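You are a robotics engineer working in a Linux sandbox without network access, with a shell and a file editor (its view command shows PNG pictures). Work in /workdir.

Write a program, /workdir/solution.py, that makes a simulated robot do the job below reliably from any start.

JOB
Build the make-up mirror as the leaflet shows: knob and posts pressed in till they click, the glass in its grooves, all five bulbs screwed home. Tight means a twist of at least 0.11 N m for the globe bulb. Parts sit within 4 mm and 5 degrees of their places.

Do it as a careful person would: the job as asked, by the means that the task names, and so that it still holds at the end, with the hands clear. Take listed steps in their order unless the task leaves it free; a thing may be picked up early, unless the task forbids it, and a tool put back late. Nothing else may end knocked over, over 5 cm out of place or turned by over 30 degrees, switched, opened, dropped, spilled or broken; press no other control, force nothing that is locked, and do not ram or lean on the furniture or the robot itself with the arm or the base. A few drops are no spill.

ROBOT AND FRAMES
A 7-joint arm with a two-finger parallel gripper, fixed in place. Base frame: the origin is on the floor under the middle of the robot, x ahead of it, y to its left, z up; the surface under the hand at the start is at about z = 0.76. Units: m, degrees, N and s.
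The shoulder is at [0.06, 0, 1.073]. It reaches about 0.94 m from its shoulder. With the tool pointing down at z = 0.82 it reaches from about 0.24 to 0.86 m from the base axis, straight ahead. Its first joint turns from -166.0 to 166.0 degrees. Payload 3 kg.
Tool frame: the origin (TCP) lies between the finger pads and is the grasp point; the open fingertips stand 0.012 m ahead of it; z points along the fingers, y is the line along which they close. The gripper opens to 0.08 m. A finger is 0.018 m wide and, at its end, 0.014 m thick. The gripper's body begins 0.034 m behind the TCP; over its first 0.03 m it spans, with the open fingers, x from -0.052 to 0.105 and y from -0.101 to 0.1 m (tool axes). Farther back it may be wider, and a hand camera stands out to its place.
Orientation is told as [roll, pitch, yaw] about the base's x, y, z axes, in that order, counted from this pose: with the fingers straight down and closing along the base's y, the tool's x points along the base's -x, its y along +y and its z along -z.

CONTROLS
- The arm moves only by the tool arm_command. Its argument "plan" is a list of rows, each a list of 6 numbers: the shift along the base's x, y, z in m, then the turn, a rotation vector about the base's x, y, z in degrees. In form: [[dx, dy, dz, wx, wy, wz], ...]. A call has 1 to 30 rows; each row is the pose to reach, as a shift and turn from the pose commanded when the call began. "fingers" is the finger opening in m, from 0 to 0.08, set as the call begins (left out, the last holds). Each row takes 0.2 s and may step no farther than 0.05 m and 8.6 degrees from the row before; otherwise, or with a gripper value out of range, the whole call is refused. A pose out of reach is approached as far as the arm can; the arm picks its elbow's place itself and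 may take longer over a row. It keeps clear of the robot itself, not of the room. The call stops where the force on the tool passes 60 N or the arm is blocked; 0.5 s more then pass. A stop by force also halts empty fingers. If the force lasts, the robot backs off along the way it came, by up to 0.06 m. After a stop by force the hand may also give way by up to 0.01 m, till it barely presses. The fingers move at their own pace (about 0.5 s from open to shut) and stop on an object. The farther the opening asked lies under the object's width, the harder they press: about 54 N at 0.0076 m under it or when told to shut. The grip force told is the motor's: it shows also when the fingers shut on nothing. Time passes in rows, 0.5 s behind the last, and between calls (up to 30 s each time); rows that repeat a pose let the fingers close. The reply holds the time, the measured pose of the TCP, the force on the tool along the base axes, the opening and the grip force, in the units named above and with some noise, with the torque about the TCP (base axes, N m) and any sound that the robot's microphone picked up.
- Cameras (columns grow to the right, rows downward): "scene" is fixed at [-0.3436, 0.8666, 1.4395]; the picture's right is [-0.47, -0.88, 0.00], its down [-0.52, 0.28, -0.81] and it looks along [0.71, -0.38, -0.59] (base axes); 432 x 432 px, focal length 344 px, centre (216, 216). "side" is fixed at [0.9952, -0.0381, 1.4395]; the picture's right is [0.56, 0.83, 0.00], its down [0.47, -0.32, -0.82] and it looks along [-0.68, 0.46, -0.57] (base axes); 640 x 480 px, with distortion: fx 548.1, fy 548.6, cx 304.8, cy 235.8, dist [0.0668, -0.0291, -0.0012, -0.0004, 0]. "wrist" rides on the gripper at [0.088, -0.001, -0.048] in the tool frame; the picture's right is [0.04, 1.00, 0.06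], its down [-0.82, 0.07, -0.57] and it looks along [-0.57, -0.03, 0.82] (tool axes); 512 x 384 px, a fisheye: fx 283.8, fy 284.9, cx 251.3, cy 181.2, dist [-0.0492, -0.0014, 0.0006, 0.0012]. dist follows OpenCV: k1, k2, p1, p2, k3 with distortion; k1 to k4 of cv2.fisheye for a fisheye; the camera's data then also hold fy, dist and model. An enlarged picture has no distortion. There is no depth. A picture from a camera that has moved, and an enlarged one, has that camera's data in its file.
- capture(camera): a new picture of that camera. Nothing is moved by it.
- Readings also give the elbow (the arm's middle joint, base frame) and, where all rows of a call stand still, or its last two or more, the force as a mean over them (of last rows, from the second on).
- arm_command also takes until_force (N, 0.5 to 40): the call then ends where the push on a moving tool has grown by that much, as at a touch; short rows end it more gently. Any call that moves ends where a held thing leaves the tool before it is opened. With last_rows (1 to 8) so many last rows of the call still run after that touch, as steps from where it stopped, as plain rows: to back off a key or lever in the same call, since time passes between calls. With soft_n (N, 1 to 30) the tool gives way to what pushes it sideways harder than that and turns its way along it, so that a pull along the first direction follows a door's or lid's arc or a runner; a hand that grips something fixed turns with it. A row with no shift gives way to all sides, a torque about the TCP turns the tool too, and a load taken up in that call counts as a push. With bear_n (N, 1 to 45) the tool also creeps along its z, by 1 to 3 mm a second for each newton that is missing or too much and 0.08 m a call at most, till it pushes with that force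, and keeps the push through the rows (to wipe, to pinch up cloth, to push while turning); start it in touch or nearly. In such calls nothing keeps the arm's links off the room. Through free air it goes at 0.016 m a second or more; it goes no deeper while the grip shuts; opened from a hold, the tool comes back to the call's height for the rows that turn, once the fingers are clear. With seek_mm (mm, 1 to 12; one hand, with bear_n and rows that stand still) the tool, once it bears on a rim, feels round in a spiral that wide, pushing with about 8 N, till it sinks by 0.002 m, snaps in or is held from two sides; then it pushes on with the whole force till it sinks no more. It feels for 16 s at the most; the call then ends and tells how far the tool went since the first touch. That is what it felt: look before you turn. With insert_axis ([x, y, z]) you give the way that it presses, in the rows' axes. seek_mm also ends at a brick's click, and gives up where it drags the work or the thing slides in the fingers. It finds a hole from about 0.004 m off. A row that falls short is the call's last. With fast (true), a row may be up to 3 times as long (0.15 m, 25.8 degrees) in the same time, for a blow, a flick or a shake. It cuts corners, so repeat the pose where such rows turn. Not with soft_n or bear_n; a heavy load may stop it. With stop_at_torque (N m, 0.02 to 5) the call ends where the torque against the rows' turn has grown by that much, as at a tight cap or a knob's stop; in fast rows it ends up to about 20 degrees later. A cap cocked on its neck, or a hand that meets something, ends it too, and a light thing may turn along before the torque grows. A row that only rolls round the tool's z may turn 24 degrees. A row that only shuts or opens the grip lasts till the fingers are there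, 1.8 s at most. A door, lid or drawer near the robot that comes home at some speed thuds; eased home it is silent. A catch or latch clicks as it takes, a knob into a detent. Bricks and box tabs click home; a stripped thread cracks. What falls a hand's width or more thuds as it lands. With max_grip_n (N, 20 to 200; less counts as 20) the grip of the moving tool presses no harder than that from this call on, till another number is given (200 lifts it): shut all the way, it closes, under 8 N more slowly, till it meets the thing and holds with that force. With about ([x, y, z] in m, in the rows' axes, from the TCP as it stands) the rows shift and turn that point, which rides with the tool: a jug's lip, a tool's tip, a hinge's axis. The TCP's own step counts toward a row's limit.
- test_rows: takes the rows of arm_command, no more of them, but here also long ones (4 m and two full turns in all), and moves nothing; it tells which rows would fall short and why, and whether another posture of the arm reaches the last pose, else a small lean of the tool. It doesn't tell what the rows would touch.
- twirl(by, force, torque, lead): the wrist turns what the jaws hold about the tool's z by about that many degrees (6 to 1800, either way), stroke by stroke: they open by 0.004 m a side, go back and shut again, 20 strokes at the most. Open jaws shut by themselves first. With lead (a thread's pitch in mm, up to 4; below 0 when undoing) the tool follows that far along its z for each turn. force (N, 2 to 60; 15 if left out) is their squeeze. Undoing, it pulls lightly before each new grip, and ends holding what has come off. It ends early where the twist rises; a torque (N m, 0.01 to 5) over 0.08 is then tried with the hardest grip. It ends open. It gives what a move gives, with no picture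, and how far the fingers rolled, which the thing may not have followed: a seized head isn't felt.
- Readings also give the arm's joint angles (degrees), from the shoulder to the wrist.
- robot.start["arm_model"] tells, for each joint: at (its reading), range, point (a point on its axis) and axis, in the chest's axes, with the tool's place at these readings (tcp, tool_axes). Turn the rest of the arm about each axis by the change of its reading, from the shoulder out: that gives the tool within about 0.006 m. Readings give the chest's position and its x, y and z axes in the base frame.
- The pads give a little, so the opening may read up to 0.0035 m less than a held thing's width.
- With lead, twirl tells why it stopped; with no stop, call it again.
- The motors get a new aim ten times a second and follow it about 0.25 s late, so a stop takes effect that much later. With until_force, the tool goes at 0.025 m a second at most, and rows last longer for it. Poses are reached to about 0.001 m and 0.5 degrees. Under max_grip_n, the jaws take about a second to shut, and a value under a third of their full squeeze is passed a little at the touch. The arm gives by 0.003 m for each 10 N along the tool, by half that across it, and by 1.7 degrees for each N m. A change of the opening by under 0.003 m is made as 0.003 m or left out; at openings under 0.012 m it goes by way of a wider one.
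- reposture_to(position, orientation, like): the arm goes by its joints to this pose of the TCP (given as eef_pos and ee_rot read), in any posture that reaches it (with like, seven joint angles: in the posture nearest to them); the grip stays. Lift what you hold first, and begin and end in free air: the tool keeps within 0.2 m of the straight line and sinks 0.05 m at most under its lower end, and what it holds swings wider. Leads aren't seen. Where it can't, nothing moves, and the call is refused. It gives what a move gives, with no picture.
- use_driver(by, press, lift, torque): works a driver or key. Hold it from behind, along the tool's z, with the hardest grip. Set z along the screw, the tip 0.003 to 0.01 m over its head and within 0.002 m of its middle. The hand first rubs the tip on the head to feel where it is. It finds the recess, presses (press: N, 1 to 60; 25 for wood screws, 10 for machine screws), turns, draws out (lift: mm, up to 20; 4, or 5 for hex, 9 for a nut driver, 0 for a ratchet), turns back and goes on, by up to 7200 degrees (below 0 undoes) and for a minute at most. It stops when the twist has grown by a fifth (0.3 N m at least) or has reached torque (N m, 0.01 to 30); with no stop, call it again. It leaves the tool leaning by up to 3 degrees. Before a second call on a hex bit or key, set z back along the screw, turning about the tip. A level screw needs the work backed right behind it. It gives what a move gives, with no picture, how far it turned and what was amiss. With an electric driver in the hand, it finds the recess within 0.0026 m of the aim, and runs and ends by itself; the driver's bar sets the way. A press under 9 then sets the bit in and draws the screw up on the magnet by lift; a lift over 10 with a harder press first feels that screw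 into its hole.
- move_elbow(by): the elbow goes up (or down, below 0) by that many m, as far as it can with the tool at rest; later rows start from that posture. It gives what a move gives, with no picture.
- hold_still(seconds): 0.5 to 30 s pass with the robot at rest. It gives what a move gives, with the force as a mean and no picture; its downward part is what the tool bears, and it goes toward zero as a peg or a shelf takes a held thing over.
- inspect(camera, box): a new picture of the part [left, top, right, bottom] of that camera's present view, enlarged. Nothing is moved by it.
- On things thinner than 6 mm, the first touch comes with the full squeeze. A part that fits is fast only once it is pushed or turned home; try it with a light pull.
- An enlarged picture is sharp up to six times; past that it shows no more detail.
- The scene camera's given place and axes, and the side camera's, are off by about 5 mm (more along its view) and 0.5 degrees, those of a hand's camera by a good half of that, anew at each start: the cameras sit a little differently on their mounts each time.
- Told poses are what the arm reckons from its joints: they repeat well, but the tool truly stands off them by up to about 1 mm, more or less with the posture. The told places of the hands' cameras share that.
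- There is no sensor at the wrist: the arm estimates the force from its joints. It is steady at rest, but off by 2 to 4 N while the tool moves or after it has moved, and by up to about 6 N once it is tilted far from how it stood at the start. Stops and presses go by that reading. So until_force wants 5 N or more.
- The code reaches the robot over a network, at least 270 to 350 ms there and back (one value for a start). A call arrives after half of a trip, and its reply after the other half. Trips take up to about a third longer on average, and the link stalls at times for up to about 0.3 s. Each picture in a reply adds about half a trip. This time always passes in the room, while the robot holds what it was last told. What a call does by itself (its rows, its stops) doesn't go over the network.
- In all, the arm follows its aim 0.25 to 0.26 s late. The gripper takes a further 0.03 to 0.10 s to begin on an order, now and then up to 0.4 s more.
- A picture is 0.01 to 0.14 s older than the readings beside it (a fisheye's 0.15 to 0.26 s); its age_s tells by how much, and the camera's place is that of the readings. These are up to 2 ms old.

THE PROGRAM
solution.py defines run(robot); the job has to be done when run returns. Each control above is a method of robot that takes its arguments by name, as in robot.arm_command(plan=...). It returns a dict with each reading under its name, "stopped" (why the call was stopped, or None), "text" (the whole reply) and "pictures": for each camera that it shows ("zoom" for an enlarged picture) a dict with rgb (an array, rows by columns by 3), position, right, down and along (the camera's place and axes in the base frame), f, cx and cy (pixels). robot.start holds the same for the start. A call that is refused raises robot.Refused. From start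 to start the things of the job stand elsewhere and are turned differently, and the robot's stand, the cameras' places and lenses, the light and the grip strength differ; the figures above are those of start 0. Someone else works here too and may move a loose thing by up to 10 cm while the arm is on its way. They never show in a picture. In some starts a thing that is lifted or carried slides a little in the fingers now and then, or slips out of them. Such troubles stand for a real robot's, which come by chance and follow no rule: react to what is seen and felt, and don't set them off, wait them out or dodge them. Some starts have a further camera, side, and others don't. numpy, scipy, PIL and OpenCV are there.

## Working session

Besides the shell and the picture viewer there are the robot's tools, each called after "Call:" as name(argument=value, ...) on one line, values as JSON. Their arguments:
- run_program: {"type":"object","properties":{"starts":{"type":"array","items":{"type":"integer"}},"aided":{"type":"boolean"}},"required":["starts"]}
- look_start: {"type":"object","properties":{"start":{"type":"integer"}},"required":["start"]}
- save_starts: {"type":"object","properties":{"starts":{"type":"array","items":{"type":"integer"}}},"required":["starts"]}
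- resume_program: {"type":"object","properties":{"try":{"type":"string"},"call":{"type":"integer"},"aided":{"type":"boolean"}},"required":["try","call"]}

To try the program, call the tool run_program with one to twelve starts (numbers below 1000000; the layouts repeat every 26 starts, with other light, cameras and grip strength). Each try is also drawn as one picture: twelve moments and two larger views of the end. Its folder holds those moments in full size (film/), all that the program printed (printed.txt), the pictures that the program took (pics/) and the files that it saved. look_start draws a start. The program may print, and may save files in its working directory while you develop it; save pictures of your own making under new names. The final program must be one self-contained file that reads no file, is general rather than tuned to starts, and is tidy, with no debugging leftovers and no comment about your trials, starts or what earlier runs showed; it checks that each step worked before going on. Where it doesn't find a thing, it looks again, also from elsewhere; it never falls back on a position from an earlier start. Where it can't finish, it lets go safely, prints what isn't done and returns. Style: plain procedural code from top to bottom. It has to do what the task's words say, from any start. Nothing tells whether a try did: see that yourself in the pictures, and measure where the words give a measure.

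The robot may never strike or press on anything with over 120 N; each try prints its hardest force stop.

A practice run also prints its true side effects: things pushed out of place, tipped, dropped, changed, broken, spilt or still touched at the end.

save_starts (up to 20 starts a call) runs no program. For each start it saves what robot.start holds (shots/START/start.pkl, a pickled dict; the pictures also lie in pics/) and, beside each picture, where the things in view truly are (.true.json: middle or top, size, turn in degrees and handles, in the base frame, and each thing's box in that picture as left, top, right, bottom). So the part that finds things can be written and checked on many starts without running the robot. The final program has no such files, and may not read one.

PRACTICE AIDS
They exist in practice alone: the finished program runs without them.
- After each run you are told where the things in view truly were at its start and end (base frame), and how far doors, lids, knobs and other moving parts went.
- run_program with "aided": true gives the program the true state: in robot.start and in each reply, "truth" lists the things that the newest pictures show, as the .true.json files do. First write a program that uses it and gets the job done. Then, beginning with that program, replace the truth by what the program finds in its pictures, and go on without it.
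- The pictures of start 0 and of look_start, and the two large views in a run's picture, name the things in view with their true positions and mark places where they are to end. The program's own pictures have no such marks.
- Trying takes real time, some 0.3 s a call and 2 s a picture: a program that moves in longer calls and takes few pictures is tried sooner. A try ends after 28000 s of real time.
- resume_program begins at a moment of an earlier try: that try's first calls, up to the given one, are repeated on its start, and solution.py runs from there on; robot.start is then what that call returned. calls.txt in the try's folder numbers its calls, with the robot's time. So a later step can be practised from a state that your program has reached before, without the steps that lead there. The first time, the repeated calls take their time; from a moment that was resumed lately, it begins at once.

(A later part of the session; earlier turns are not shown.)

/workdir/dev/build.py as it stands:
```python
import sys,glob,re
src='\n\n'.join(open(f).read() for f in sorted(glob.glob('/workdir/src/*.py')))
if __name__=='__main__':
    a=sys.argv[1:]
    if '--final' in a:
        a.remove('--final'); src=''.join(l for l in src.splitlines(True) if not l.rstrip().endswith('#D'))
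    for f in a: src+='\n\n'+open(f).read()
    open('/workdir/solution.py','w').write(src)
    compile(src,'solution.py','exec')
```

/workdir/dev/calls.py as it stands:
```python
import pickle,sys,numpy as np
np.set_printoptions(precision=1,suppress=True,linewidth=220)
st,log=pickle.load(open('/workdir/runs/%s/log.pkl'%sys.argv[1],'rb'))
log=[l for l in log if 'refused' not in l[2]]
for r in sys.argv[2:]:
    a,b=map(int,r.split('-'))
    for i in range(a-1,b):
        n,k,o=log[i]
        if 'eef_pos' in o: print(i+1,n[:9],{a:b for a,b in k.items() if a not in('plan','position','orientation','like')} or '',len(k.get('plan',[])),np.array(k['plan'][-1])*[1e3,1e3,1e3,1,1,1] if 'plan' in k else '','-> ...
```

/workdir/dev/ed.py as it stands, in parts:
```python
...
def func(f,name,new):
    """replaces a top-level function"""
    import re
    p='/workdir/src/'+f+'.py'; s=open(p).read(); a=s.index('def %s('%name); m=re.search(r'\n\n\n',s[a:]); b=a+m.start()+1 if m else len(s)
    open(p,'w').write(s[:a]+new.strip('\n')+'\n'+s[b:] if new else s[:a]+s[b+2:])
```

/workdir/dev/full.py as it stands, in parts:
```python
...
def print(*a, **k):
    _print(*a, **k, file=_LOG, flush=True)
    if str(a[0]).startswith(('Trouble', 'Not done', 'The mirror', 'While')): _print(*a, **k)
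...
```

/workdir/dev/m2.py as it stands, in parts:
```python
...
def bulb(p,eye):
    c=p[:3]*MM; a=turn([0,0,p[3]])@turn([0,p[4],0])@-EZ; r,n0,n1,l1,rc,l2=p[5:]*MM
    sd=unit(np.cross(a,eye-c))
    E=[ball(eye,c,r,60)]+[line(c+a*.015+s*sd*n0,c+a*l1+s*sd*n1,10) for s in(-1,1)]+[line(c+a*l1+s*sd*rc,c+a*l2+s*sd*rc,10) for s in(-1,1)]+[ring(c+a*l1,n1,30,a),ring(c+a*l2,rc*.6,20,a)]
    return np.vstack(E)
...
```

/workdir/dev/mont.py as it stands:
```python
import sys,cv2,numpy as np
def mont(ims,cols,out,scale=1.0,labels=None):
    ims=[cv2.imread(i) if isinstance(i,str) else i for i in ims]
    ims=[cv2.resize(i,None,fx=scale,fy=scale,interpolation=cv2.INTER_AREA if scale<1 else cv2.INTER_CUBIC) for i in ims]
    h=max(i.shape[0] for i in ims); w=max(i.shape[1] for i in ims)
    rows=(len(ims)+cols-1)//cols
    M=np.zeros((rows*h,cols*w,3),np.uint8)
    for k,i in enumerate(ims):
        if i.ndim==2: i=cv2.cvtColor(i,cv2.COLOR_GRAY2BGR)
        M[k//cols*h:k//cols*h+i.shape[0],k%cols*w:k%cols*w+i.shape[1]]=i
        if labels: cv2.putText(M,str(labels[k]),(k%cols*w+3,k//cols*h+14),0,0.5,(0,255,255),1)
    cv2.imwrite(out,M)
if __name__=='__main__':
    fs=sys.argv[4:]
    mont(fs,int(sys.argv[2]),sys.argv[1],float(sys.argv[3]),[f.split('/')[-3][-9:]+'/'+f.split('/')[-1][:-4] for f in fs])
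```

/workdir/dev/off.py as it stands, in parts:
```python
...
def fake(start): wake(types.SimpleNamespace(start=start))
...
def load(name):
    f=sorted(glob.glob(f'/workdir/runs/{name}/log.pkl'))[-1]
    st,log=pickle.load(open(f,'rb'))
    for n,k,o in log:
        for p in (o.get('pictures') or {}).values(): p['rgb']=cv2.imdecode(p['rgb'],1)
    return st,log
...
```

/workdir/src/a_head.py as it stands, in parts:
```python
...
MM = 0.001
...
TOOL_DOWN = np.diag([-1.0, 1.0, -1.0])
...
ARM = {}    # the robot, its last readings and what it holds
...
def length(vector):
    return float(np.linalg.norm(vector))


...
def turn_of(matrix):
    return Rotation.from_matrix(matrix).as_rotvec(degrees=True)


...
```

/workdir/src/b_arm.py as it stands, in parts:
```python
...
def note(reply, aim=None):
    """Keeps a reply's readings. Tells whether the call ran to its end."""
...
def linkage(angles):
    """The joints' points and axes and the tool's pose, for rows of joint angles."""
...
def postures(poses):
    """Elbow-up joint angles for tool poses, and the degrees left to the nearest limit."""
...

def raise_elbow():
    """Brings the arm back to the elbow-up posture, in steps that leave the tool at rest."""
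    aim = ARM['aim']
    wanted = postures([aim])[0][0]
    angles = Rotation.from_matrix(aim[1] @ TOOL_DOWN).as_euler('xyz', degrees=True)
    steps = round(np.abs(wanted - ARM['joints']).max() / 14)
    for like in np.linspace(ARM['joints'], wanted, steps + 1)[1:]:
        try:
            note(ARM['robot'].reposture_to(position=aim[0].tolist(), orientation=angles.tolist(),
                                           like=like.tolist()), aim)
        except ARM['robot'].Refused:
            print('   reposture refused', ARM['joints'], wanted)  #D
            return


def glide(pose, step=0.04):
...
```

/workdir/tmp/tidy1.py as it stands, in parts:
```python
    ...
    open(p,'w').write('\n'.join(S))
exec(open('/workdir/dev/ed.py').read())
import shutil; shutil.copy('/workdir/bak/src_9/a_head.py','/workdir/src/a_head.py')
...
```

```bash
cd /workdir; awk '/bulb 1 fast/{p=1} p' runs/044_start130001/dev.txt | head -22 | cut -c1-200; python dev/calls.py 044_start130001 416-445 | cut -c1-230; ls runs/044_start130001/f0[5-6]*
```

```text
== bulb 1 fast: call 393, t 1031, real 2858
   grasp bulb 4 7.9 (306.8 -207.0 14.8 | 19.9 -2.3 -96.6)
   locate bulb 4 (306.1 -205.9 12.1 | 84.6 -9.0 -95.0) change (-0.2 -0.9 -0.0 | -0.5 3.2 0.1) 0.90 
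   grasp bulb 4 8.6 (305.9 -206.9 14.9 | 19.9 -2.1 -96.1)
   locate bulb 4 (306.2 -206.1 11.0 | 82.6 -9.0 -94.6) change (1.1 0.2 0.1 | 0.1 -2.0 0.5) 0.77 
   gripped 32.7 of 33.8 off [ 0.19  0.4  -0.27] [ 2.8  2.3 -0.7]
== bulb 4 held: call 415, t 1100, real 2913
   seat: rail (0.5 -0.7 -0.3 | -0.0 0.0 0.0) 0.67
   reposture refused [   0.5   62.    81.4  103.2   68.1  -20.7 -126.1] [  10.11   42.52   60.82   97.02  109.27   -2.41 -149.23]
   in hand bulb 4 (1.6 -0.0 -0.1 | 0.1 1.2 0.1) 0.77 
   rail (-0.8 0.9 -1.5 | 0.0 -0.0 0.1) 0.73
   felt (0, 0) (0.8 0.5 2.5 | -0.1 -0.0 0.0) [ 2.1  3.1 -2.1]
   seat: rail (-3.5 -7.0 -0.0 | 0.0 0.0 0.7) 0.27
Trouble: the mirror is not where it was
== TROUBLE: call 445, t 1149, real 2967
   mirror (-14.7 -12.8 0.0 | -0.0 -0.0 -4.8) 0.44
b0.59 b0.55 b0.54 /0.26 == survey: call 490, t 1222, real 3045
   seat: rail (-1.6 -0.4 0.3 | -0.0 -0.0 -0.3) 0.71
   offset bulb 4 (0.5 0.5 1.7 | -0.4 0.1 0.0) 0.83 
== bulb 4 in socket: call 501, t 1266, real 3077
   twirl 108 0.06 z 991.4 [ 1.6  2.3 -2. ] None 108.0 -13.2 w 51 t 1282 
   twirl 108 0.06 z 989.2 [ 0.8  2.1 -0.5] None 108.0 -8.3 w 51 t 1296 
416 reposture  0  -> [492.3 191.1 804.9] [-0.1, 19.8, -148.3] F [1.5, 2.1, -1.0] J [  15   21    4  152  -14  -12 -178]   
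417 reposture  0  -> [492.2 191.9 805. ] [-0.1, 19.8, -148.3] F [1.6, 3.5, 0.1] J [  15   21    4  152  -14  -12 -178]   
418 arm_comma  2 [-0.1 24.9 40.   0.  -0.   0. ] -> [491.4 216.  845.3] [-0.1, 19.7, -148.2] F [2.1, 2.6, -1.8] J [  14   14    9  152  -14   -5 -175]   
419 reposture  0  -> [491.4 215.9 845. ] [-0.1, 19.8, -148.3] F [2.4, 2.7, -1.8] J [  14   14    9  152  -14   -5 -175]   
420 reposture  0  -> [491.9 216.7 845.6] [-0.1, 19.8, -148.3] F [0.6, 3.1, -0.8] J [  17   14   10  152    6   -5 -192]   
421 arm_comma  5 [  0.    0.1 121.7   0.   -0.1  -0. ] -> [491.6 216.3 967.7] [-0.1, 19.8, -148.2] F [1.9, 2.8, -0.4] J [  11   -8   17  152   13   16 -195]   
422 reposture  0  -> [491.7 217.  967.2] [-0.1, 19.8, -148.3] F [0.8, 2.5, -0.4] J [  28   -8   -1  152    6   16 -190]   
423 arm_comma  20 [ -32.2  363.7  112.3   13.    21.2 -115.1] -> [ 459.2  580.1 1079.6] [-2.0, -1.0, 95.4] F [2.4, 0.5, -1.0] J [ 45  28  14  80  -8  71 -36]   
424 arm_comma  5 [ -3.7  42.3  13.   -0.9   1.9 -13.7] -> [ 455.6  622.4 1092.1] [0.2, 0.0, 81.2] F [2.3, 2.2, -1.9] J [ 50  38  12  61  -7  82 -21]   
425 reposture  0  -> [ 455.7  622.6 1092. ] [0.2, -0.1, 81.2] F [2.7, 1.2, -1.2] J [ 57  38   1  61  -1  82 -23]   
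429 arm_comma  12 [  0.2  -1.4 -77.2  62.5  -9.9  -0. ] -> [ 456.8  620.7 1015.4] [0.0, -63.2, 81.3] F [0.2, 1.5, -1.2] J [   0   60   79  105   63  -19 -118]   
430 reposture  0  -> [ 456.7  620.7 1015.4] [-0.2, -63.2, 81.4] F [1.8, 2.1, -0.7] J [   0   62   81  103   68  -21 -126]   
434 arm_comma  6 [ -0.6  -0.3 -17.1   1.2  -0.3  -0.1] -> [455.6 620.6 998.5] [-0.9, -64.5, 82.0] F [1.6, 4.4, -1.2] J [  -1   69   84  106   57  -24 -122]   
435 arm_comma {'until_force': 6} 8 [  0.1   0.  -10.6   0.    0.1  -0. ] -> [455.3 621.5 990.1] [-0.6, -64.5, 81.7] F [2.1, 3.1, -2.1] J [  -1   71   84  106   56  -25 -122]  stopped in row 8: the force on the tool changed by as m
436 arm_comma {'fingers': 0.0437, 'max_grip_n': 200} 1 [0. 0. 0. 0. 0. 0.] -> [455.5 620.4 990.7] [-0.6, -64.6, 81.7] F [2.0, 3.0, -0.3] J [  -1   70   84  106   56  -25 -122]   
437 arm_comma  6 [ -6.3 -40.1  19.4   0.    0.    0. ] -> [ 449.6  580.4 1010.6] [-0.6, -64.5, 81.7] F [0.9, 3.2, -0.4] J [  -9   67   87  116   54  -25 -117]   
438 reposture  0  -> [ 449.2  580.8 1009.8] [-0.5, -64.6, 81.7] F [0.2, 2.5, -0.6] J [  -9   69   88  115   56  -26 -120]   
439 reposture  0  -> [ 449.2  580.9 1010. ] [-0.8, -64.5, 81.6] F [3.0, 2.5, -0.9] J [  24   23   34  110  117   17 -141]   
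440 reposture  0  -> [ 449.4  580.8 1010.2] [-0.8, -64.4, 81.6] F [1.9, 3.4, -0.1] J [  22   24   37  110  117   16 -142]   
441 reposture  0  -> [ 449.3  580.9 1009.9] [-0.7, -64.4, 81.6] F [1.7, 2.4, -0.8] J [  20   25   40  109  117   15 -143]   
442 arm_comma  13 [  6.4  41.9  82.6 -63.7  10.1   0. ] -> [ 455.4  622.6 1091.5] [0.0, 0.0, 81.1] F [1.7, 1.5, -2.0] J [ 57  37   1  61  -1  82 -23]   
runs/044_start130001/f050_bulb4_76.jpg
runs/044_start130001/f051_rail_73.jpg
runs/044_start130001/f052_rail_27.jpg
runs/044_start130001/f053_rail_70.jpg
runs/044_start130001/f054_bulb4_83.jpg
runs/044_start130001/f055_rail_75.jpg
runs/044_start130001/f056_bulb4_86.jpg
runs/044_start130001/f057_bulb3_84.jpg
runs/044_start130001/f058_bulb3_78.jpg
runs/044_start130001/f059_rail_76.jpg
runs/044_start130001/f060_bulb3_79.jpg
runs/044_start130001/f061_rail_74.jpg
runs/044_start130001/f062_rail_77.jpg
runs/044_start130001/f063_bulb3_80.jpg
runs/044_start130001/f064_rail_73.jpg
runs/044_start130001/f065_bulb3_85.jpg
runs/044_start130001/f066_bulb5_83.jpg
runs/044_start130001/f067_bulb5_73.jpg
runs/044_start130001/f068_rail_76.jpg
runs/044_start130001/f069_bulb5_77.jpg
```

```bash
cd /workdir; cat dev/calls.py; sed -n 1,60p dev/off.py; cat src/f_move.py
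```

```text
import pickle,sys,numpy as np
np.set_printoptions(precision=1,suppress=True,linewidth=220)
st,log=pickle.load(open('/workdir/runs/%s/log.pkl'%sys.argv[1],'rb'))
log=[l for l in log if 'refused' not in l[2]]
for r in sys.argv[2:]:
    a,b=map(int,r.split('-'))
    for i in range(a-1,b):
        n,k,o=log[i]
        if 'eef_pos' in o: print(i+1,n[:9],{a:b for a,b in k.items() if a not in('plan','position','orientation','like')} or '',len(k.get('plan',[])),np.array(k['plan'][-1])*[1e3,1e3,1e3,1,1,1] if 'plan' in k else '','->',np.array(o['eef_pos'])*1000,o['ee_rot'],'F',o.get('ft_force'),'J',np.round(o['joint angles']).astype(int),o.get('heard') or '',str(o['stopped'] or '')[:70],'OUT' if 'out of reach' in o['text'] else '')
# offline helpers: exec this
import sys,pickle,glob,time,types
sys.path.insert(0,'/workdir/dev')
import build
open('/workdir/tmp/cur.py','w').write(build.src)
exec(compile(build.src,'/workdir/tmp/cur.py','exec'))
from mont import mont
from lst import things
np.set_printoptions(precision=2,suppress=True,linewidth=200)
def fake(start): wake(types.SimpleNamespace(start=start))
def shot(s):
    st=pickle.load(open(f'/workdir/shots/{s}/start.pkl','rb')); fake(st); return st
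def load(name):
    f=sorted(glob.glob(f'/workdir/runs/{name}/log.pkl'))[-1]
    st,log=pickle.load(open(f,'rb'))
    for n,k,o in log:
        for p in (o.get('pictures') or {}).values(): p['rgb']=cv2.imdecode(p['rgb'],1)
    return st,log
def views_of(name):
    """all views of a run, and the union of truths (first seen)"""
    st,log=load(name); fake(st); V=[]; T=list(st.get('truth',[]))
    for i,(n,k,o) in enumerate(log):
        if 'eef_pos' in o: note(o)
        for c,p in (o.get('pictures') or {}).items():
            v=make_view(p,k.get('camera')=='wrist'); v.update(call=i+1,tool=ARM['pose'],width=ARM['width'],truth=o.get('truth')); V.append(v)
        for t in o.get('truth') or []:
            if not any(t['name']==u['name'] and length(np.subtract(t.get('centre',0),u.get('centre',0)))<0.01 for u in T): T.append(t)
    return V,T
bgr=lambda v:np.ascontiguousarray(v['rgb'][...,::-1])
def draw(v,items,scale=1,im=None,screens=()):
    if im is None: im=cv2.resize(bgr(v),None,fx=scale,fy=scale,interpolation=cv2.INTER_CUBIC)
    for d,pose in items:
        P,_=edges_in(v,d,pose,screens)
        for u in project(v,P): cv2.circle(im,tuple(int(x) for x in ((u+.5)*scale-.5)*16),10,(0,255,0),-1,cv2.LINE_AA,4)
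    return im
def crop(v,items,point,r,size=256,gamma=1):
    u=project(v,point); h=v['focal'][0]*r/length(point-eye_of(v)[0]); k=size/2/h
    im=cv2.warpAffine(bgr(v),np.array([[k,0,size/2-k*u[0]],[0,k,size/2-k*u[1]]]),(size,size),flags=cv2.INTER_CUBIC)
    if gamma!=1: im=(255*(im/255.)**gamma).astype(np.uint8)
    for d,pose in items:
        P,_=edges_in(v,d,pose,())
        for q in (project(v,P)-u)*k+size/2: cv2.circle(im,tuple(int(x) for x in q*16),10,(0,255,0),-1,cv2.LINE_AA,4)
    return np.ascontiguousarray(im[::-1,::-1])
def tr(T,n): return [t for t in T if t['name'].endswith(n)]
def tpose(t): return np.array([*t['centre'][:2],t['foot_top_z'][0]]),turn(t['yaw']*EZ)
SETS=['011_start%d'%s for s in (0,1,2,3,4)]+['010_start5']+['011_start%d'%s for s in (7,10,11,13,17,18)]
def setup(n):
    V,T=views_of(n)
    KIT['scale'],ARM['mount'],B=pickle.load(open('/workdir/tmp/cal.pkl','rb'))[n]
    B=(B[0],turn(heading(B[1][:,0])*EZ))
    return V,T,B,V[0:12:3]+V[12:17]
exec(open('/workdir/dev/rec.py').read())
def state(run,n):
    st=pickle.load(open(f'/workdir/runs/{run}/ck_{n}.pkl','rb')); ARM['mount']=st['ARM']['mount']; KIT.update(st['KIT']); PLACE.update(st['PLACE'])
def dimfit(items,p,sig,reaches=(1,.7,.5,.4,.3,.3)):
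    """items(p) -> list of (view, drawing, pose); drawings must keep their point count for small changes"""
    p=np.array(p,float); p0=p.copy(); sig=np.array(sig,float)
    def pts(p,eyes=None):
        o=[];E=[]
        for k,(v,d,pose) in enumerate(items(p)):
# ------------------------------------------------------------------ keeping clear

# The arm as balls, in mm: how far behind the TCP or the wrist, how far aside, and the radius.
WRIST = [(120, 49), (150, 49), (185, 54), (220, 56), (260, 58)]
FOREARM = [(0, -10, 64), (0, 40, 62), (0, 90, 64), (70, 80, 58), (130, 35, 88), (210, 10, 80),
           (290, 0, 85)]
# Lines of sight of the hand camera, as turns of the tool's z; the last ones look past a held part.
GAZES = [[0, -32, 0], [0, -16, 0], [15, -30, 0], [-15, -30, 0], [38, -30, 0], [-38, -30, 0]]


def obstacles(*skipped):
    skins = [on_part(pose, skin_of(kind_of(name))) for name, pose in PLACE.items()
             if name not in (ARM['held'], *skipped)]
    return cKDTree(np.vstack([KIT['room'], *skins]))


def box_gaps(points, middles, halves):
    """For each box, the distance to the nearest point; below zero where one lies inside."""
    if not len(points):
        return np.full(len(middles), np.inf)
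    over = np.abs(points[:, None] - middles) - halves
    return (np.linalg.norm(np.maximum(over, 0), axis=2) + np.minimum(over.max(2), 0)).min(0)


def beside_board(points):
    """How far points lie outside the board's outline, in mm."""
    local = (points - PLACE['board'][0]) @ PLACE['board'][1] / (KIT['scale'] * MM)
    return (np.abs(local[..., :2]) - BOARD[:2]).max(-1)


def height_of(points):
    """How high points are over the board, or over the table beside it, in mm."""
    return (points[..., 2] - PLACE['board'][0][2]) / MM + BOARD[2] * (beside_board(points) > 4)


def leeway(poses, widths, around, laden=False):
    """For each tool pose the room that is left, in mm; a joint near its limit counts alike."""
    angles, slack = postures(poses)
    joints, spins, tcp, tool = linkage(angles)
    balls = [(tcp - back * MM * tool[:, :, 2], radius) for back, radius in WRIST]
    balls += [(joints[:, 5] + (aside * spins[:, 5] - back * spins[:, 4]) * MM, radius)
              for back, aside, radius in FOREARM]
    room = np.min([around.query(middle, distance_upper_bound=0.15)[0] / MM - radius
                   for middle, radius in balls], axis=0)
    room = np.minimum(room, np.minimum(2 * slack - 6, 30))
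    for index in np.flatnonzero(room > 0):
        position, axes = poses[index]
        middles, halves = hand_blocks(np.broadcast_to(widths, len(poses))[index]).swapaxes(0, 1)
        spare = np.where(np.arange(len(middles)) < 6, 0, 4)
        lowest = height_of(position + middles @ axes.T * MM) - halves @ np.abs(axes[2])
        points = (around.data - position) @ axes / MM
        points = points[(np.abs(points - [30, 0, -64]) < [120, 133, 106]).all(1)]
        by_fingers = points[(np.abs(points[:, 0]) < 40) & (np.abs(points[:, 1]) < 80)]
        gaps = np.r_[box_gaps(by_fingers, middles[:6], halves[:6]),
                     box_gaps(points[points[:, 2] < -5], middles[6:], halves[6:])]
        gaps -= np.clip(gaps / 2, 0, spare)
        room[index] = min(room[index], gaps.min(), 3 * (lowest - 2 * spare - 0.7).min())
        if laden:
            middle, box_axes, half = box_of(ARM['held'], compose(poses[index], ARM['grip']))
            gap = box_gaps((around.data - middle) @ box_axes, [0], [half])[0] / MM
            room[index] = min(room[index], gap, height_of(middle) - half @ np.abs(box_axes[2]) / MM)
    return room


def roomiest(routes, around, ends):
    """The first of some routes that leaves all the room wanted, or else the best, and the share
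    of that room that it leaves. Less is wanted near the ends, given with their own room."""
    best = None, -np.inf
    for stops in routes:
        poses = [pose for leg in zip(stops, stops[1:]) for pose in path(*leg, 0.015, eased=False)]
        places = np.array([pose[0] for pose in poses])
        near = [room - 1 + 0.1 * np.linalg.norm(places - end[0], axis=1) / MM for end, room in ends]
        wanted = np.minimum(np.min(near, axis=0), 25)
        least = np.minimum(wanted, min(4, *(room - 1 for _, room in ends))) - 2
        shares = (leeway(poses, ARM['width'], around, bool(ARM['held'])) - least) / (wanted - least)
        best = best_of([best, (stops, shares.min())])
        if best[1] > 0.8:
            break
    return best


def way_up(pose, height, around, ends):
    """The stops from a pose up to a height: straight up, or first aside under an overhang."""
    rise = height - pose[0][2]
    if rise < 0.01:
        return [pose]
    sidesteps = [far * turn(yaw * EZ)[:, 0] + min(up, rise) * EZ
                 for far, up in ((0.025, 0.04), (0.05, 0.04), (0.07, 0.01))
                 for yaw in range(0, 360, 30)]
    routes = ([*stops, within_reach((np.r_[stops[-1][0][:2], height], pose[1]))]
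              for stops in [[pose]] + [[pose, shifted(pose, step)] for step in sidesteps])
    return roomiest(routes, around, ends)[0]


def routes_to(goal, around, ends):
    """Lists of stops: the straight way if it is short, then higher and higher ones."""
    start = ARM['aim']
    if length((goal[0] - start[0])[:2]) < 0.12:
        yield [start, goal]
    for height in PLACE['board'][0][2] + np.arange(0.2, 0.45, 0.06):
        yield way_up(start, height, around, ends) + way_up(goal, height, around, ends)[::-1]


def travel(*goals):
    """Goes straight, or over the things in between, to the first of some poses in free air
    to which there is a clear way."""
    around = obstacles()
    for goal in goals:
        ends = [ARM['aim'], goal]
        ends = list(zip(ends, leeway(ends, ARM['width'], around, bool(ARM['held']))))
        stops, share = roomiest(routes_to(goal, around, ends), around, ends)
        if share < 0.8 or len(stops) > 4: print('   travel: share %.2f ends %.1f %.1f, %d stops' % (share, ends[0][1], ends[1][1], len(stops)))  #D
        if share >= 0:
            break
    else:
        raise RuntimeError('there is no clear way')
    raise_elbow()
    for stop in stops[1:]:
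        if not glide(stop):
            raise RuntimeError(f"the arm did not get there ({ARM['stopped'] or 'out of reach'})")
        raise_elbow()


def go_and_see(name, points, axes, distance):
    """Brings the camera to where it sees these points of a part, with the tool's axes and the
    distance as near to the given ones as it can. After each trouble it looks from another side."""
    points, axes = np.reshape(points, (-1, 3)), turn(25 * KIT['troubles'] * EZ) @ axes
    middle, screens = points.mean(0), screens_but(name)
    upright = pointing_down(axes)
    outward = turn(20 * np.cross(-EZ, unit(middle - ARM['shoulder'])))
    poses, costs = [], []
    for gaze in GAZES:
        for yaw, farther in grid(range(-180, 180, 20), [0, 0.05, 0.1, 0.17]).reshape(-1, 2):
            sight = ARM['camera'][0] + (distance + farther) * turn(gaze)[:, 2]
            spin, cost = turn(yaw * EZ), abs(yaw) / 40 + farther * 25 + (gaze != GAZES[0]) * 0.4
            for rank, tool in enumerate((spin @ axes, spin @ upright, outward @ spin @ upright)):
                poses.append((middle - tool @ sight, tool))
                hidden = 1 - in_sight(view_from(poses[-1]), points, screens).mean()
                costs.append(cost + rank * 0.7 + 8 * hidden)
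    around = obstacles()
    for batch in np.array_split(np.argsort(costs), 18):
        room = leeway([poses[k] for k in batch], ARM['width'], around, bool(ARM['held']))
        if room.max() > 15:
            return travel(*(poses[k] for k in batch[room > 15][:12]))
    raise RuntimeError(f'there is no place to see the {name} from')
```

```bash
cd /workdir
cat > tmp/rp.py <<'E'
exec(open('/workdir/dev/off.py').read())
out=[]
for f in sorted(glob.glob('/workdir/runs/0[34][2345]*/log.pkl')):
    st,log=pickle.load(open(f,'rb'))
    if 'arm_model' not in st: continue
    try: fake(st)
    except Exception as e: print(f,e); continue
    log=[l for l in log if 'refused' not in l[2]]
    J=np.array(st['joint angles']); 
    for i,(n,k,o) in enumerate(log):
        if 'joint angles' not in o: continue
        J2=np.array(o['joint angles'])
        if n=='reposture_to':
            _,_,tcp,tool=linkage(np.linspace(J,J2,9))
            dev=np.linalg.norm(tcp-tcp[0],axis=1).max()/MM
            out.append((f.split('/')[-2],i+1,np.abs(J2-J).max(),dev,J,J2,np.array(k['like']),o['eef_pos'],o['ee_rot']))
        J=J2
pickle.dump(out,open('/workdir/tmp/rp.pkl','wb'))
d=np.array([o[3] for o in out]); print(len(d),np.percentile(d,[50,90,99,100]))
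for o in sorted(out,key=lambda o:-o[3])[:16]: print(o[0],o[1],'%.0f deg %.1f mm'%o[2:4],o[4].round(),o[5].round(),o[7][2])
E
python tmp/rp.py
```

```text
/workdir/runs/032_start9/log.pkl 'wrist'
/workdir/runs/033_start9/log.pkl 'wrist'
3217 [  1.24   2.6    4.6  121.97]
044_start130001 439 61 deg 122.0 mm [  -9.   69.   88.  115.   56.  -26. -120.] [  24.   23.   34.  110.  117.   17. -141.] 1.01
042_start64 538 85 deg 83.1 mm [  35.    7.    8.  144. -127.    2.  -52.] [ 120.   25.  -76.  158.  -52.  -26. -116.] 0.8736
034_start41 555 33 deg 11.7 mm [ -4. -23.  53. 154. -60. -10.  17.] [ 29. -14.  21. 148. -93.   3.  43.] 1.0221
044_start2623 301 24 deg 8.6 mm [  50.   30.   44.  104.   98.   -7. -118.] [  38.   38.   60.  108.   74.  -16. -102.] 1.0087
042_start48 175 22 deg 7.7 mm [ 73.  65. -20.  56.  21.  62.  15.] [61. 63.  1. 56. -1. 61. 23.] 0.8208
042_start64 546 20 deg 6.3 mm [108.  34. -60. 145. -61.  -5. -62.] [ 96.  27. -49. 142. -81.   3. -48.] 0.8073
044_start52005 94 16 deg 6.0 mm [105.  26. -43. 114. -95.   3. -60.] [117.  34. -59. 113. -90.  -6. -57.] 0.9665
035_start23 215 18 deg 5.7 mm [123.  45. -32.  82.  26.  60.  85.] [110.  42. -14.  82.  11.  57.  93.] 0.9111
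044_start130001 694 20 deg 5.7 mm [ 32.  48. -13.  64.  41.  78.  69.] [19. 48.  7. 64. 25. 74. 75.] 0.967
042_start48 132 21 deg 5.6 mm [ 83.  35. -20.  88.  13.  60.  -9.] [66. 33.  2. 88. -1. 59. -2.] 0.9563
043_start61 515 16 deg 5.4 mm [ -15.   58.   49.   90.  -39.   55. -175.] [  -5.   50.   36.   91.  -23.   50. -184.] 0.8222
043_start61 105 19 deg 5.4 mm [ 45.  37.  18.  99. -15.  46. -96.] [  62.   35.   -1.   99.    1.   46. -106.] 0.8669
042_start64 547 19 deg 5.3 mm [ 96.  27. -49. 142. -81.   3. -48.] [ 78.  21. -30. 141. -88.  12. -46.] 0.8078
042_start57 133 20 deg 5.2 mm [102.  46. -19.  71.  15.  66. -53.] [ 89.  44.   1.  71.  -0.  65. -46.] 0.9469
044_start2623 206 17 deg 5.2 mm [122.  45. -31.  82.  24.  60.  86.] [110.  42. -14.  82.  10.  58.  93.] 0.911
035_start45 530 21 deg 5.2 mm [  46.   35.   20.   74.  -12.   73. -130.] [  61.   34.   -2.   74.    1.   72. -136.] 1.0406
```

```bash
cd /workdir; cat > tmp/rp2.py <<'E'
exec(open('/workdir/dev/off.py').read())
out=pickle.load(open('/workdir/tmp/rp.pkl','rb'))
np.set_printoptions(precision=0,suppress=True,linewidth=220)
def proj(pose,angles):
    positions,axes=np.array([pose[0]]),np.array([pose[1]]); angles=np.array([angles],float)
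    for _ in range(25):
        points, spins, tcp, tool = linkage(angles)
        error = np.hstack([positions - tcp, 0.3 * np.radians(turn_of(axes @ tool.swapaxes(1, 2)))])
        effect = np.concatenate([np.cross(spins, tcp[:, None] - points), 0.3 * spins], axis=2)
        damped = effect.swapaxes(1, 2) @ effect + 2e-4 * np.eye(6)
        change = np.degrees(effect @ np.linalg.solve(damped, error[..., None]))[..., 0]
        angles += change / np.maximum(1, np.abs(change).max(1, keepdims=True) / 15)
    return angles[0],np.abs(error).max()/MM,np.linalg.svd(effect[0])[1][-1]
R=[];cur=None
for o in out:
    if o[0]!=cur:
        cur=o[0]; st,log=pickle.load(open(f'/workdir/runs/{cur}/log.pkl','rb')); fake(st)
    _,_,tcp,tool=linkage(np.array([o[4],o[6]]))
    p,e,sv=proj((tcp[0],tool[0]),o[6])
    R.append((o[0],o[1],o[3],np.abs(p-o[6]).max(),np.abs(p-o[5]).max(),e,sv,length(tcp[1]-tcp[0])/MM,o[4],o[6],p,o[5]))
A=np.array([r[2:8] for r in R]); np.set_printoptions(precision=3); print(np.percentile(A,[0,1,5,50,95,99,100],axis=0)); np.set_printoptions(precision=0)
for r in sorted(R,key=lambda r:-r[4])[:14]: print(r[0],r[1],'dev %.0f proj-like %.0f proj-res %.0f err %.1f sv %.3f off %.0f'%r[2:8],'\n    ',*r[8:])
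print(sum(A[:,4]<0.02),sum(A[:,4]<0.03),sum(A[:,4]<0.04),sum(A[:,4]<0.05))
E
python tmp/rp2.py
```

```text
[[  0.      0.022   0.056   0.      0.      0.052]
 [  0.      0.049   0.105   0.      0.031   0.176]
 [  0.283   0.071   0.221   0.      0.05    0.285]
 [  1.235   0.22    1.977   0.      0.121   0.841]
 [  3.243   1.988  12.592   0.      0.164  15.749]
 [  4.597   8.804  24.526   0.      0.169  42.3  ]
 [121.966  50.6    82.752   0.055   0.171 168.569]]
044_start52005 118 dev 1 proj-like 36 proj-res 83 err 0.0 sv 0.082 off 169 
     [  78.   30.   -4.  118. -128.   28.  -29.] [114.  53. -43. 124. -69.  -5. -60.] [140.  85. -79. 124. -45. -36. -55.] [  76.   30.   -2.  119. -128.   28.  -30.]
044_start52005 98 dev 1 proj-like 26 proj-res 58 err 0.0 sv 0.055 off 61 
     [  92.   33.  -27.  108. -118.    8.  -35.] [111.  45. -49. 114. -77.  -9. -62.] [127.  68. -75. 115. -59. -30. -60.] [  88.   32.  -23.  109. -118.   10.  -38.]
042_start63 423 dev 0 proj-like 0 proj-res 40 err 0.0 sv 0.149 off 0 
     [ 46.  -0.  40. 125.  -1.  76.  -4.] [ 86.  -0.  -0. 125.  -2.  76.  -4.] [ 86.  -0.  -0. 125.  -2.  76.  -4.] [ 46.  -0.  40. 125.  -1.  76.  -4.]
035_start20 58 dev 0 proj-like 0 proj-res 40 err 0.0 sv 0.071 off 1 
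     [  36.   -0.   34.  140.  -48.   20. -106.] [  76.   -0.   -5.  140.  -48.   21. -106.] [  76.   -0.   -5.  140.  -48.   20. -106.] [  36.   -0.   34.  140.  -48.   20. -106.]
043_start55 443 dev 0 proj-like 0 proj-res 39 err 0.0 sv 0.147 off 0 
     [ 48.  -1.  39. 127.   1.  54.  39.] [ 87.  -1.   0. 127.   0.  54.  39.] [ 87.  -1.   0. 127.  -0.  54.  39.] [ 48.  -1.  39. 127.   1.  54.  39.]
034_start39 518 dev 0 proj-like 0 proj-res 38 err 0.0 sv 0.096 off 1 
     [  48.   -1.   34.  140.  -28.   29. -113.] [  86.   -1.   -3.  140.  -29.   29. -112.] [  86.   -1.   -3.  140.  -29.   30. -112.] [  48.   -1.   34.  140.  -28.   29. -113.]
034_start37 424 dev 0 proj-like 0 proj-res 38 err 0.0 sv 0.154 off 1 
     [ 34.  -1.  37. 136.  -3.  54. -17.] [ 72.  -1.  -0. 136.  -4.  54. -16.] [ 72.  -1.  -0. 136.  -4.  54. -16.] [ 34.  -1.  37. 136.  -3.  54. -17.]
044_start1060 559 dev 0 proj-like 0 proj-res 33 err 0.0 sv 0.143 off 1 
     [ 32.   1.  34. 122.  -1.  57. -57.] [ 65.   1.   0. 122.  -0.  57. -58.] [ 65.   1.   0. 122.  -0.  57. -58.] [ 32.   1.  34. 122.  -1.  57. -57.]
034_start29 360 dev 0 proj-like 0 proj-res 33 err 0.0 sv 0.145 off 1 
     [ 54.   1.  33. 125.  -0.  54.  40.] [ 88.   1.   0. 125.   0.  54.  39.] [ 88.   1.   0. 125.   0.  54.  39.] [ 54.   1.  33. 125.  -0.  54.  40.]
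044_start10421 356 dev 0 proj-like 0 proj-res 33 err 0.0 sv 0.024 off 1 
     [  40.    1.   33.  147.    1.    2. -182.] [  73.    1.    1.  147.    5.    2. -185.] [  73.    1.    1.  147.    5.    2. -185.] [  40.    1.   33.  147.    1.    2. -182.]
044_start52005 122 dev 1 proj-like 46 proj-res 33 err 0.0 sv 0.048 off 147 
     [  81.   32.  -11.  110. -119.   20.  -38.] [102.  47. -36. 115. -77.   0. -63.] [ 108.   41.  -42.  105. -123.    6.  -20.] [  80.   32.   -9.  110. -119.   20.  -39.]
042_start62 61 dev 0 proj-like 1 proj-res 31 err 0.0 sv 0.050 off 1 
     [  29.   -1.   27.  143.  -42.   12. -124.] [  61.   -0.   -5.  143.  -44.   12. -123.] [  61.   -1.   -5.  143.  -43.   12. -123.] [  29.   -1.   27.  143.  -42.   12. -124.]
044_start52005 117 dev 1 proj-like 47 proj-res 31 err 0.0 sv 0.067 off 167 
     [  80.   30.   -6.  118. -128.   27.  -28.] [106.  48. -35. 122. -84.   2. -52.] [ 108.   37.  -36.  115. -131.   15.  -11.] [  78.   30.   -4.  118. -128.   28.  -29.]
044_start26016 737 dev 0 proj-like 0 proj-res 31 err 0.0 sv 0.144 off 0 
     [ 33.  -1.  30. 124.   0.  58. -62.] [ 64.  -1.  -0. 123.  -0.  58. -62.] [ 64.  -1.  -0. 124.  -0.  58. -62.] [ 33.  -1.  30. 124.   0.  58. -62.]
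6 31 69 160
```

```bash
cd /workdir; cat > tmp/e1.py <<'E'
exec(open('/workdir/dev/ed.py').read())
func('b_arm','raise_elbow','''def raise_elbow():
    """Brings the arm back to the elbow-up posture as far as it follows, in steps that are short
    enough to leave the tool at rest."""
    aim, before = ARM['aim'], np.inf
    wanted = postures([aim])[0][0]
    angles = Rotation.from_matrix(aim[1] @ TOOL_DOWN).as_euler('xyz', degrees=True)
    while 7 < (left := np.abs(wanted - ARM['joints']).max()) < before - 3:
        like, before = ARM['joints'] + (wanted - ARM['joints']) / round(left / 14), left
        try:
            note(ARM['robot'].reposture_to(position=aim[0].tolist(), orientation=angles.tolist(),
                                           like=like.tolist()), aim)
        except ARM['robot'].Refused:
            print('   reposture refused', ARM['joints'], wanted)  #D
            return
''')
E
cat dev/ed.py; grep -B8 -A6 "fingers met" runs/044_start1060/dev.txt | cut -c1-170; echo; grep -B8 -A6 "fingers met" runs/044_start26016/dev.txt | cut -c1-170; grep -B8 -A6 "not where" runs/044_start10421/dev.txt | cut -c1-170
```

```text
def sub(f,a,b):
    p='/workdir/src/'+f+'.py'; s=open(p).read(); assert s.count(a)==1,(f,a[:60],s.count(a)); open(p,'w').write(s.replace(a,b))
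def func(f,name,new):
    """replaces a top-level function"""
    import re
    p='/workdir/src/'+f+'.py'; s=open(p).read(); a=s.index('def %s('%name); m=re.search(r'\n\n\n',s[a:]); b=a+m.start()+1 if m else len(s)
    open(p,'w').write(s[:a]+new.strip('\n')+'\n'+s[b:] if new else s[:a]+s[b+2:])
   twirl 6 0.135 z 971.1 [ 1.2 -0.4  0.1]  to the torque asked for 0.0 -53.7 w 49 t 1530 
   rail (0.1 5.4 -0.5 | 0.0 -0.0 -5.8) 0.65
   offset bulb 4 (0.5 0.2 -0.0 | -0.0 0.6 -0.0) 0.88 
== bulb 4 fast: call 556, t 1532, real 2562
   grasp bulb 3 9.6 (53.9 259.4 16.7 | -17.8 13.4 78.5)
   locate bulb 3 (53.1 258.0 11.5 | -70.8 11.7 84.3) change (-0.2 -0.6 0.6 | -0.2 3.0 0.3) 0.91 
   grasp bulb 3 9.4 (54.8 259.6 17.1 | -15.3 16.2 68.8)
   locate bulb 3 (52.3 258.2 10.9 | -70.0 12.4 83.8) change (0.6 0.8 -0.2 | 0.6 -0.7 -0.1) 0.81 
Trouble: the fingers met something beside the bulb
== TROUBLE: call 569, t 1563, real 2595
   grasp bulb 3 17.8 (52.0 260.2 17.9 | 8.6 20.5 131.7)
   travel: share -0.14 ends 16.1 30.0, 5 stops
   travel: share 0.03 ends 16.1 30.0, 5 stops
   locate bulb 3 (53.7 258.6 12.6 | -69.2 13.9 81.4) change (-1.5 -1.1 1.2 | 1.2 -0.5 -1.5) 0.90 
   grasp bulb 3 16.7 (55.1 260.4 18.2 | -17.4 13.9 76.9)
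   travel: share 0.22 ends 30.0 12.8, 5 stops
   locate bulb 3 (52.1 258.2 11.4 | -70.4 12.1 83.4) change (0.9 1.4 -1.1 | -1.4 0.9 0.9) 0.84 
Trouble: the fingers met something beside the bulb
== TROUBLE: call 590, t 1659, real 2747
   travel: share 0.43 ends 15.7 27.1, 4 stops
   mirror (0.6 0.8 0.0 | -0.0 -0.0 -0.1) 0.47
b0.64 /0.34 == survey: call 642, t 1745, real 2851
   grasp bulb 3 16.1 (52.0 257.5 13.7 | -12.9 15.3 -139.8)
   locate bulb 3 (51.6 258.1 12.1 | -67.2 -9.2 101.8) change (-0.7 -0.1 1.6 | -16.3 0.2 6.7) 0.85 

   twirl 6 0.135 z 978.1 [ 1.7 -1.   1.8]  to the torque asked for 0.0 -64.1 w 52 t 1337 
   rail (-0.5 -0.1 0.4 | -0.0 -0.0 -4.9) 0.85
   offset bulb 2 (0.3 0.2 0.7 | -0.5 0.5 -0.0) 0.88 
== bulb 2 fast: call 507, t 1339, real 2451
   grasp bulb 4 4.9 (372.6 226.8 11.0 | 0.0 0.0 85.7)
   locate bulb 4 (371.5 227.1 11.7 | -71.5 3.7 100.0) change (-0.6 1.1 0.5 | -1.2 2.4 11.6) 0.82 
   grasp bulb 4 4.8 (371.5 227.1 11.7 | -20.0 1.0 87.0)
   locate bulb 4 (371.7 226.8 12.1 | -72.3 3.6 99.8) change (-0.5 -0.1 -0.2 | 0.1 0.9 -0.3) 0.84 
Trouble: the fingers met something beside the bulb
== TROUBLE: call 521, t 1372, real 2477
   grasp bulb 3 7.5 (387.6 -19.7 17.3 | 9.2 28.6 -17.9)
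   locate bulb 3 (387.4 -21.5 18.0 | 30.4 91.3 -23.4) change (-0.8 -1.7 0.3 | 0.6 1.0 -5.4) 0.81 
   grasp bulb 3 7.4 (387.4 -21.5 18.0 | 15.8 47.4 -18.4)
   locate bulb 3 (387.4 -21.6 17.5 | 30.2 91.0 -24.5) change (0.4 -0.1 0.1 | -0.0 -0.3 -1.2) 0.88 
   gripped 33.6 of 34.1 off [-0.23 -0.19 -0.42] [ 2.8 -0.4  2.3]
--
   twirl 6 0.135 z 978.0 [ 2.1 -2.9  1.2]  to the torque asked for 0.0 -6.1 w 52 t 1602 
   rail (-0.1 0.2 0.0 | -0.0 0.0 -0.1) 0.16
   offset bulb 3 (0.6 -0.2 0.6 | 0.4 0.4 0.0) 0.87 
== bulb 3 fast: call 594, t 1604, real 2712
   grasp bulb 4 7.4 (370.6 227.6 12.1 | 0.0 0.0 57.3)
   locate bulb 4 (370.6 227.3 12.1 | -72.3 3.4 100.0) change (-0.1 -0.0 -0.2 | 0.0 -0.0 0.0) 0.88 
   grasp bulb 4 7.4 (370.6 227.3 12.1 | 0.0 0.0 57.3)
   locate bulb 4 (370.6 227.5 12.1 | -71.5 3.6 99.8) change (0.0 0.0 0.2 | -0.0 -0.9 -0.0) 0.86 
Trouble: the fingers met something beside the bulb
== TROUBLE: call 607, t 1634, real 2741
   grasp bulb 4 7.6 (370.6 227.5 12.1 | 0.0 0.0 117.1)
   locate bulb 4 (370.5 227.9 12.2 | -70.3 4.2 101.1) change (0.0 0.1 0.4 | 0.2 -1.2 1.6) 0.84 
   grasp bulb 4 7.6 (370.5 227.9 12.2 | 0.0 0.0 116.6)
   locate bulb 4 (370.2 228.0 11.7 | -71.5 3.3 102.4) change (0.6 0.2 -0.1 | -0.4 1.3 0.8) 0.83 
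   gripped 33.6 of 34.5 off [-0.37 -0.69 -0.12] [ 1.7 -1.4  2.3]
   twirl 6 0.135 z 982.3 [-1.5  0.  -1.1] None 6.0 -13.4 w 49 t 823 
   twirl 6 0.135 z 982.3 [-1.3  0.2 -0.2] None 6.0 -7.8 w 49 t 828 
   twirl 6 0.135 z 982.6 [ 0.1  0.5 -0.2]  to the torque asked for 0.0 -2.8 w 49 t 842 
   rail (0.8 -11.1 0.1 | 0.0 0.0 -5.6) 0.93
   offset bulb 2 (0.4 -0.2 0.4 | 0.4 0.5 -0.0) 0.90 
== bulb 2 fast: call 339, t 845, real 1907
   grasp bulb 1 6.6 (69.6 -76.5 17.5 | 29.4 6.1 -78.2)
   locate bulb 1 (69.1 -77.4 22.6 | 74.1 19.4 -81.1) change (-4.4 -0.8 2.4 | -3.1 5.9 -2.6) 0.30 
Trouble: the bulb is not where it was
== TROUBLE: call 349, t 875, real 1947
   mirror (1.1 -0.6 0.0 | -0.0 0.0 -0.2) 0.48
b0.77 b0.70 b0.69 b0.69 /0.38 == survey: call 402, t 959, real 2067
   grasp bulb 1 5.4 (69.8 -87.7 20.2 | 28.0 10.9 -68.8)
   locate bulb 1 (69.3 -86.4 18.6 | 64.3 25.5 -67.8) change (-0.9 0.0 0.6 | -0.3 -1.2 0.7) 0.93 
   grasp bulb 1 4.6 (69.3 -86.4 18.6 | 27.9 11.0 -68.4)
```

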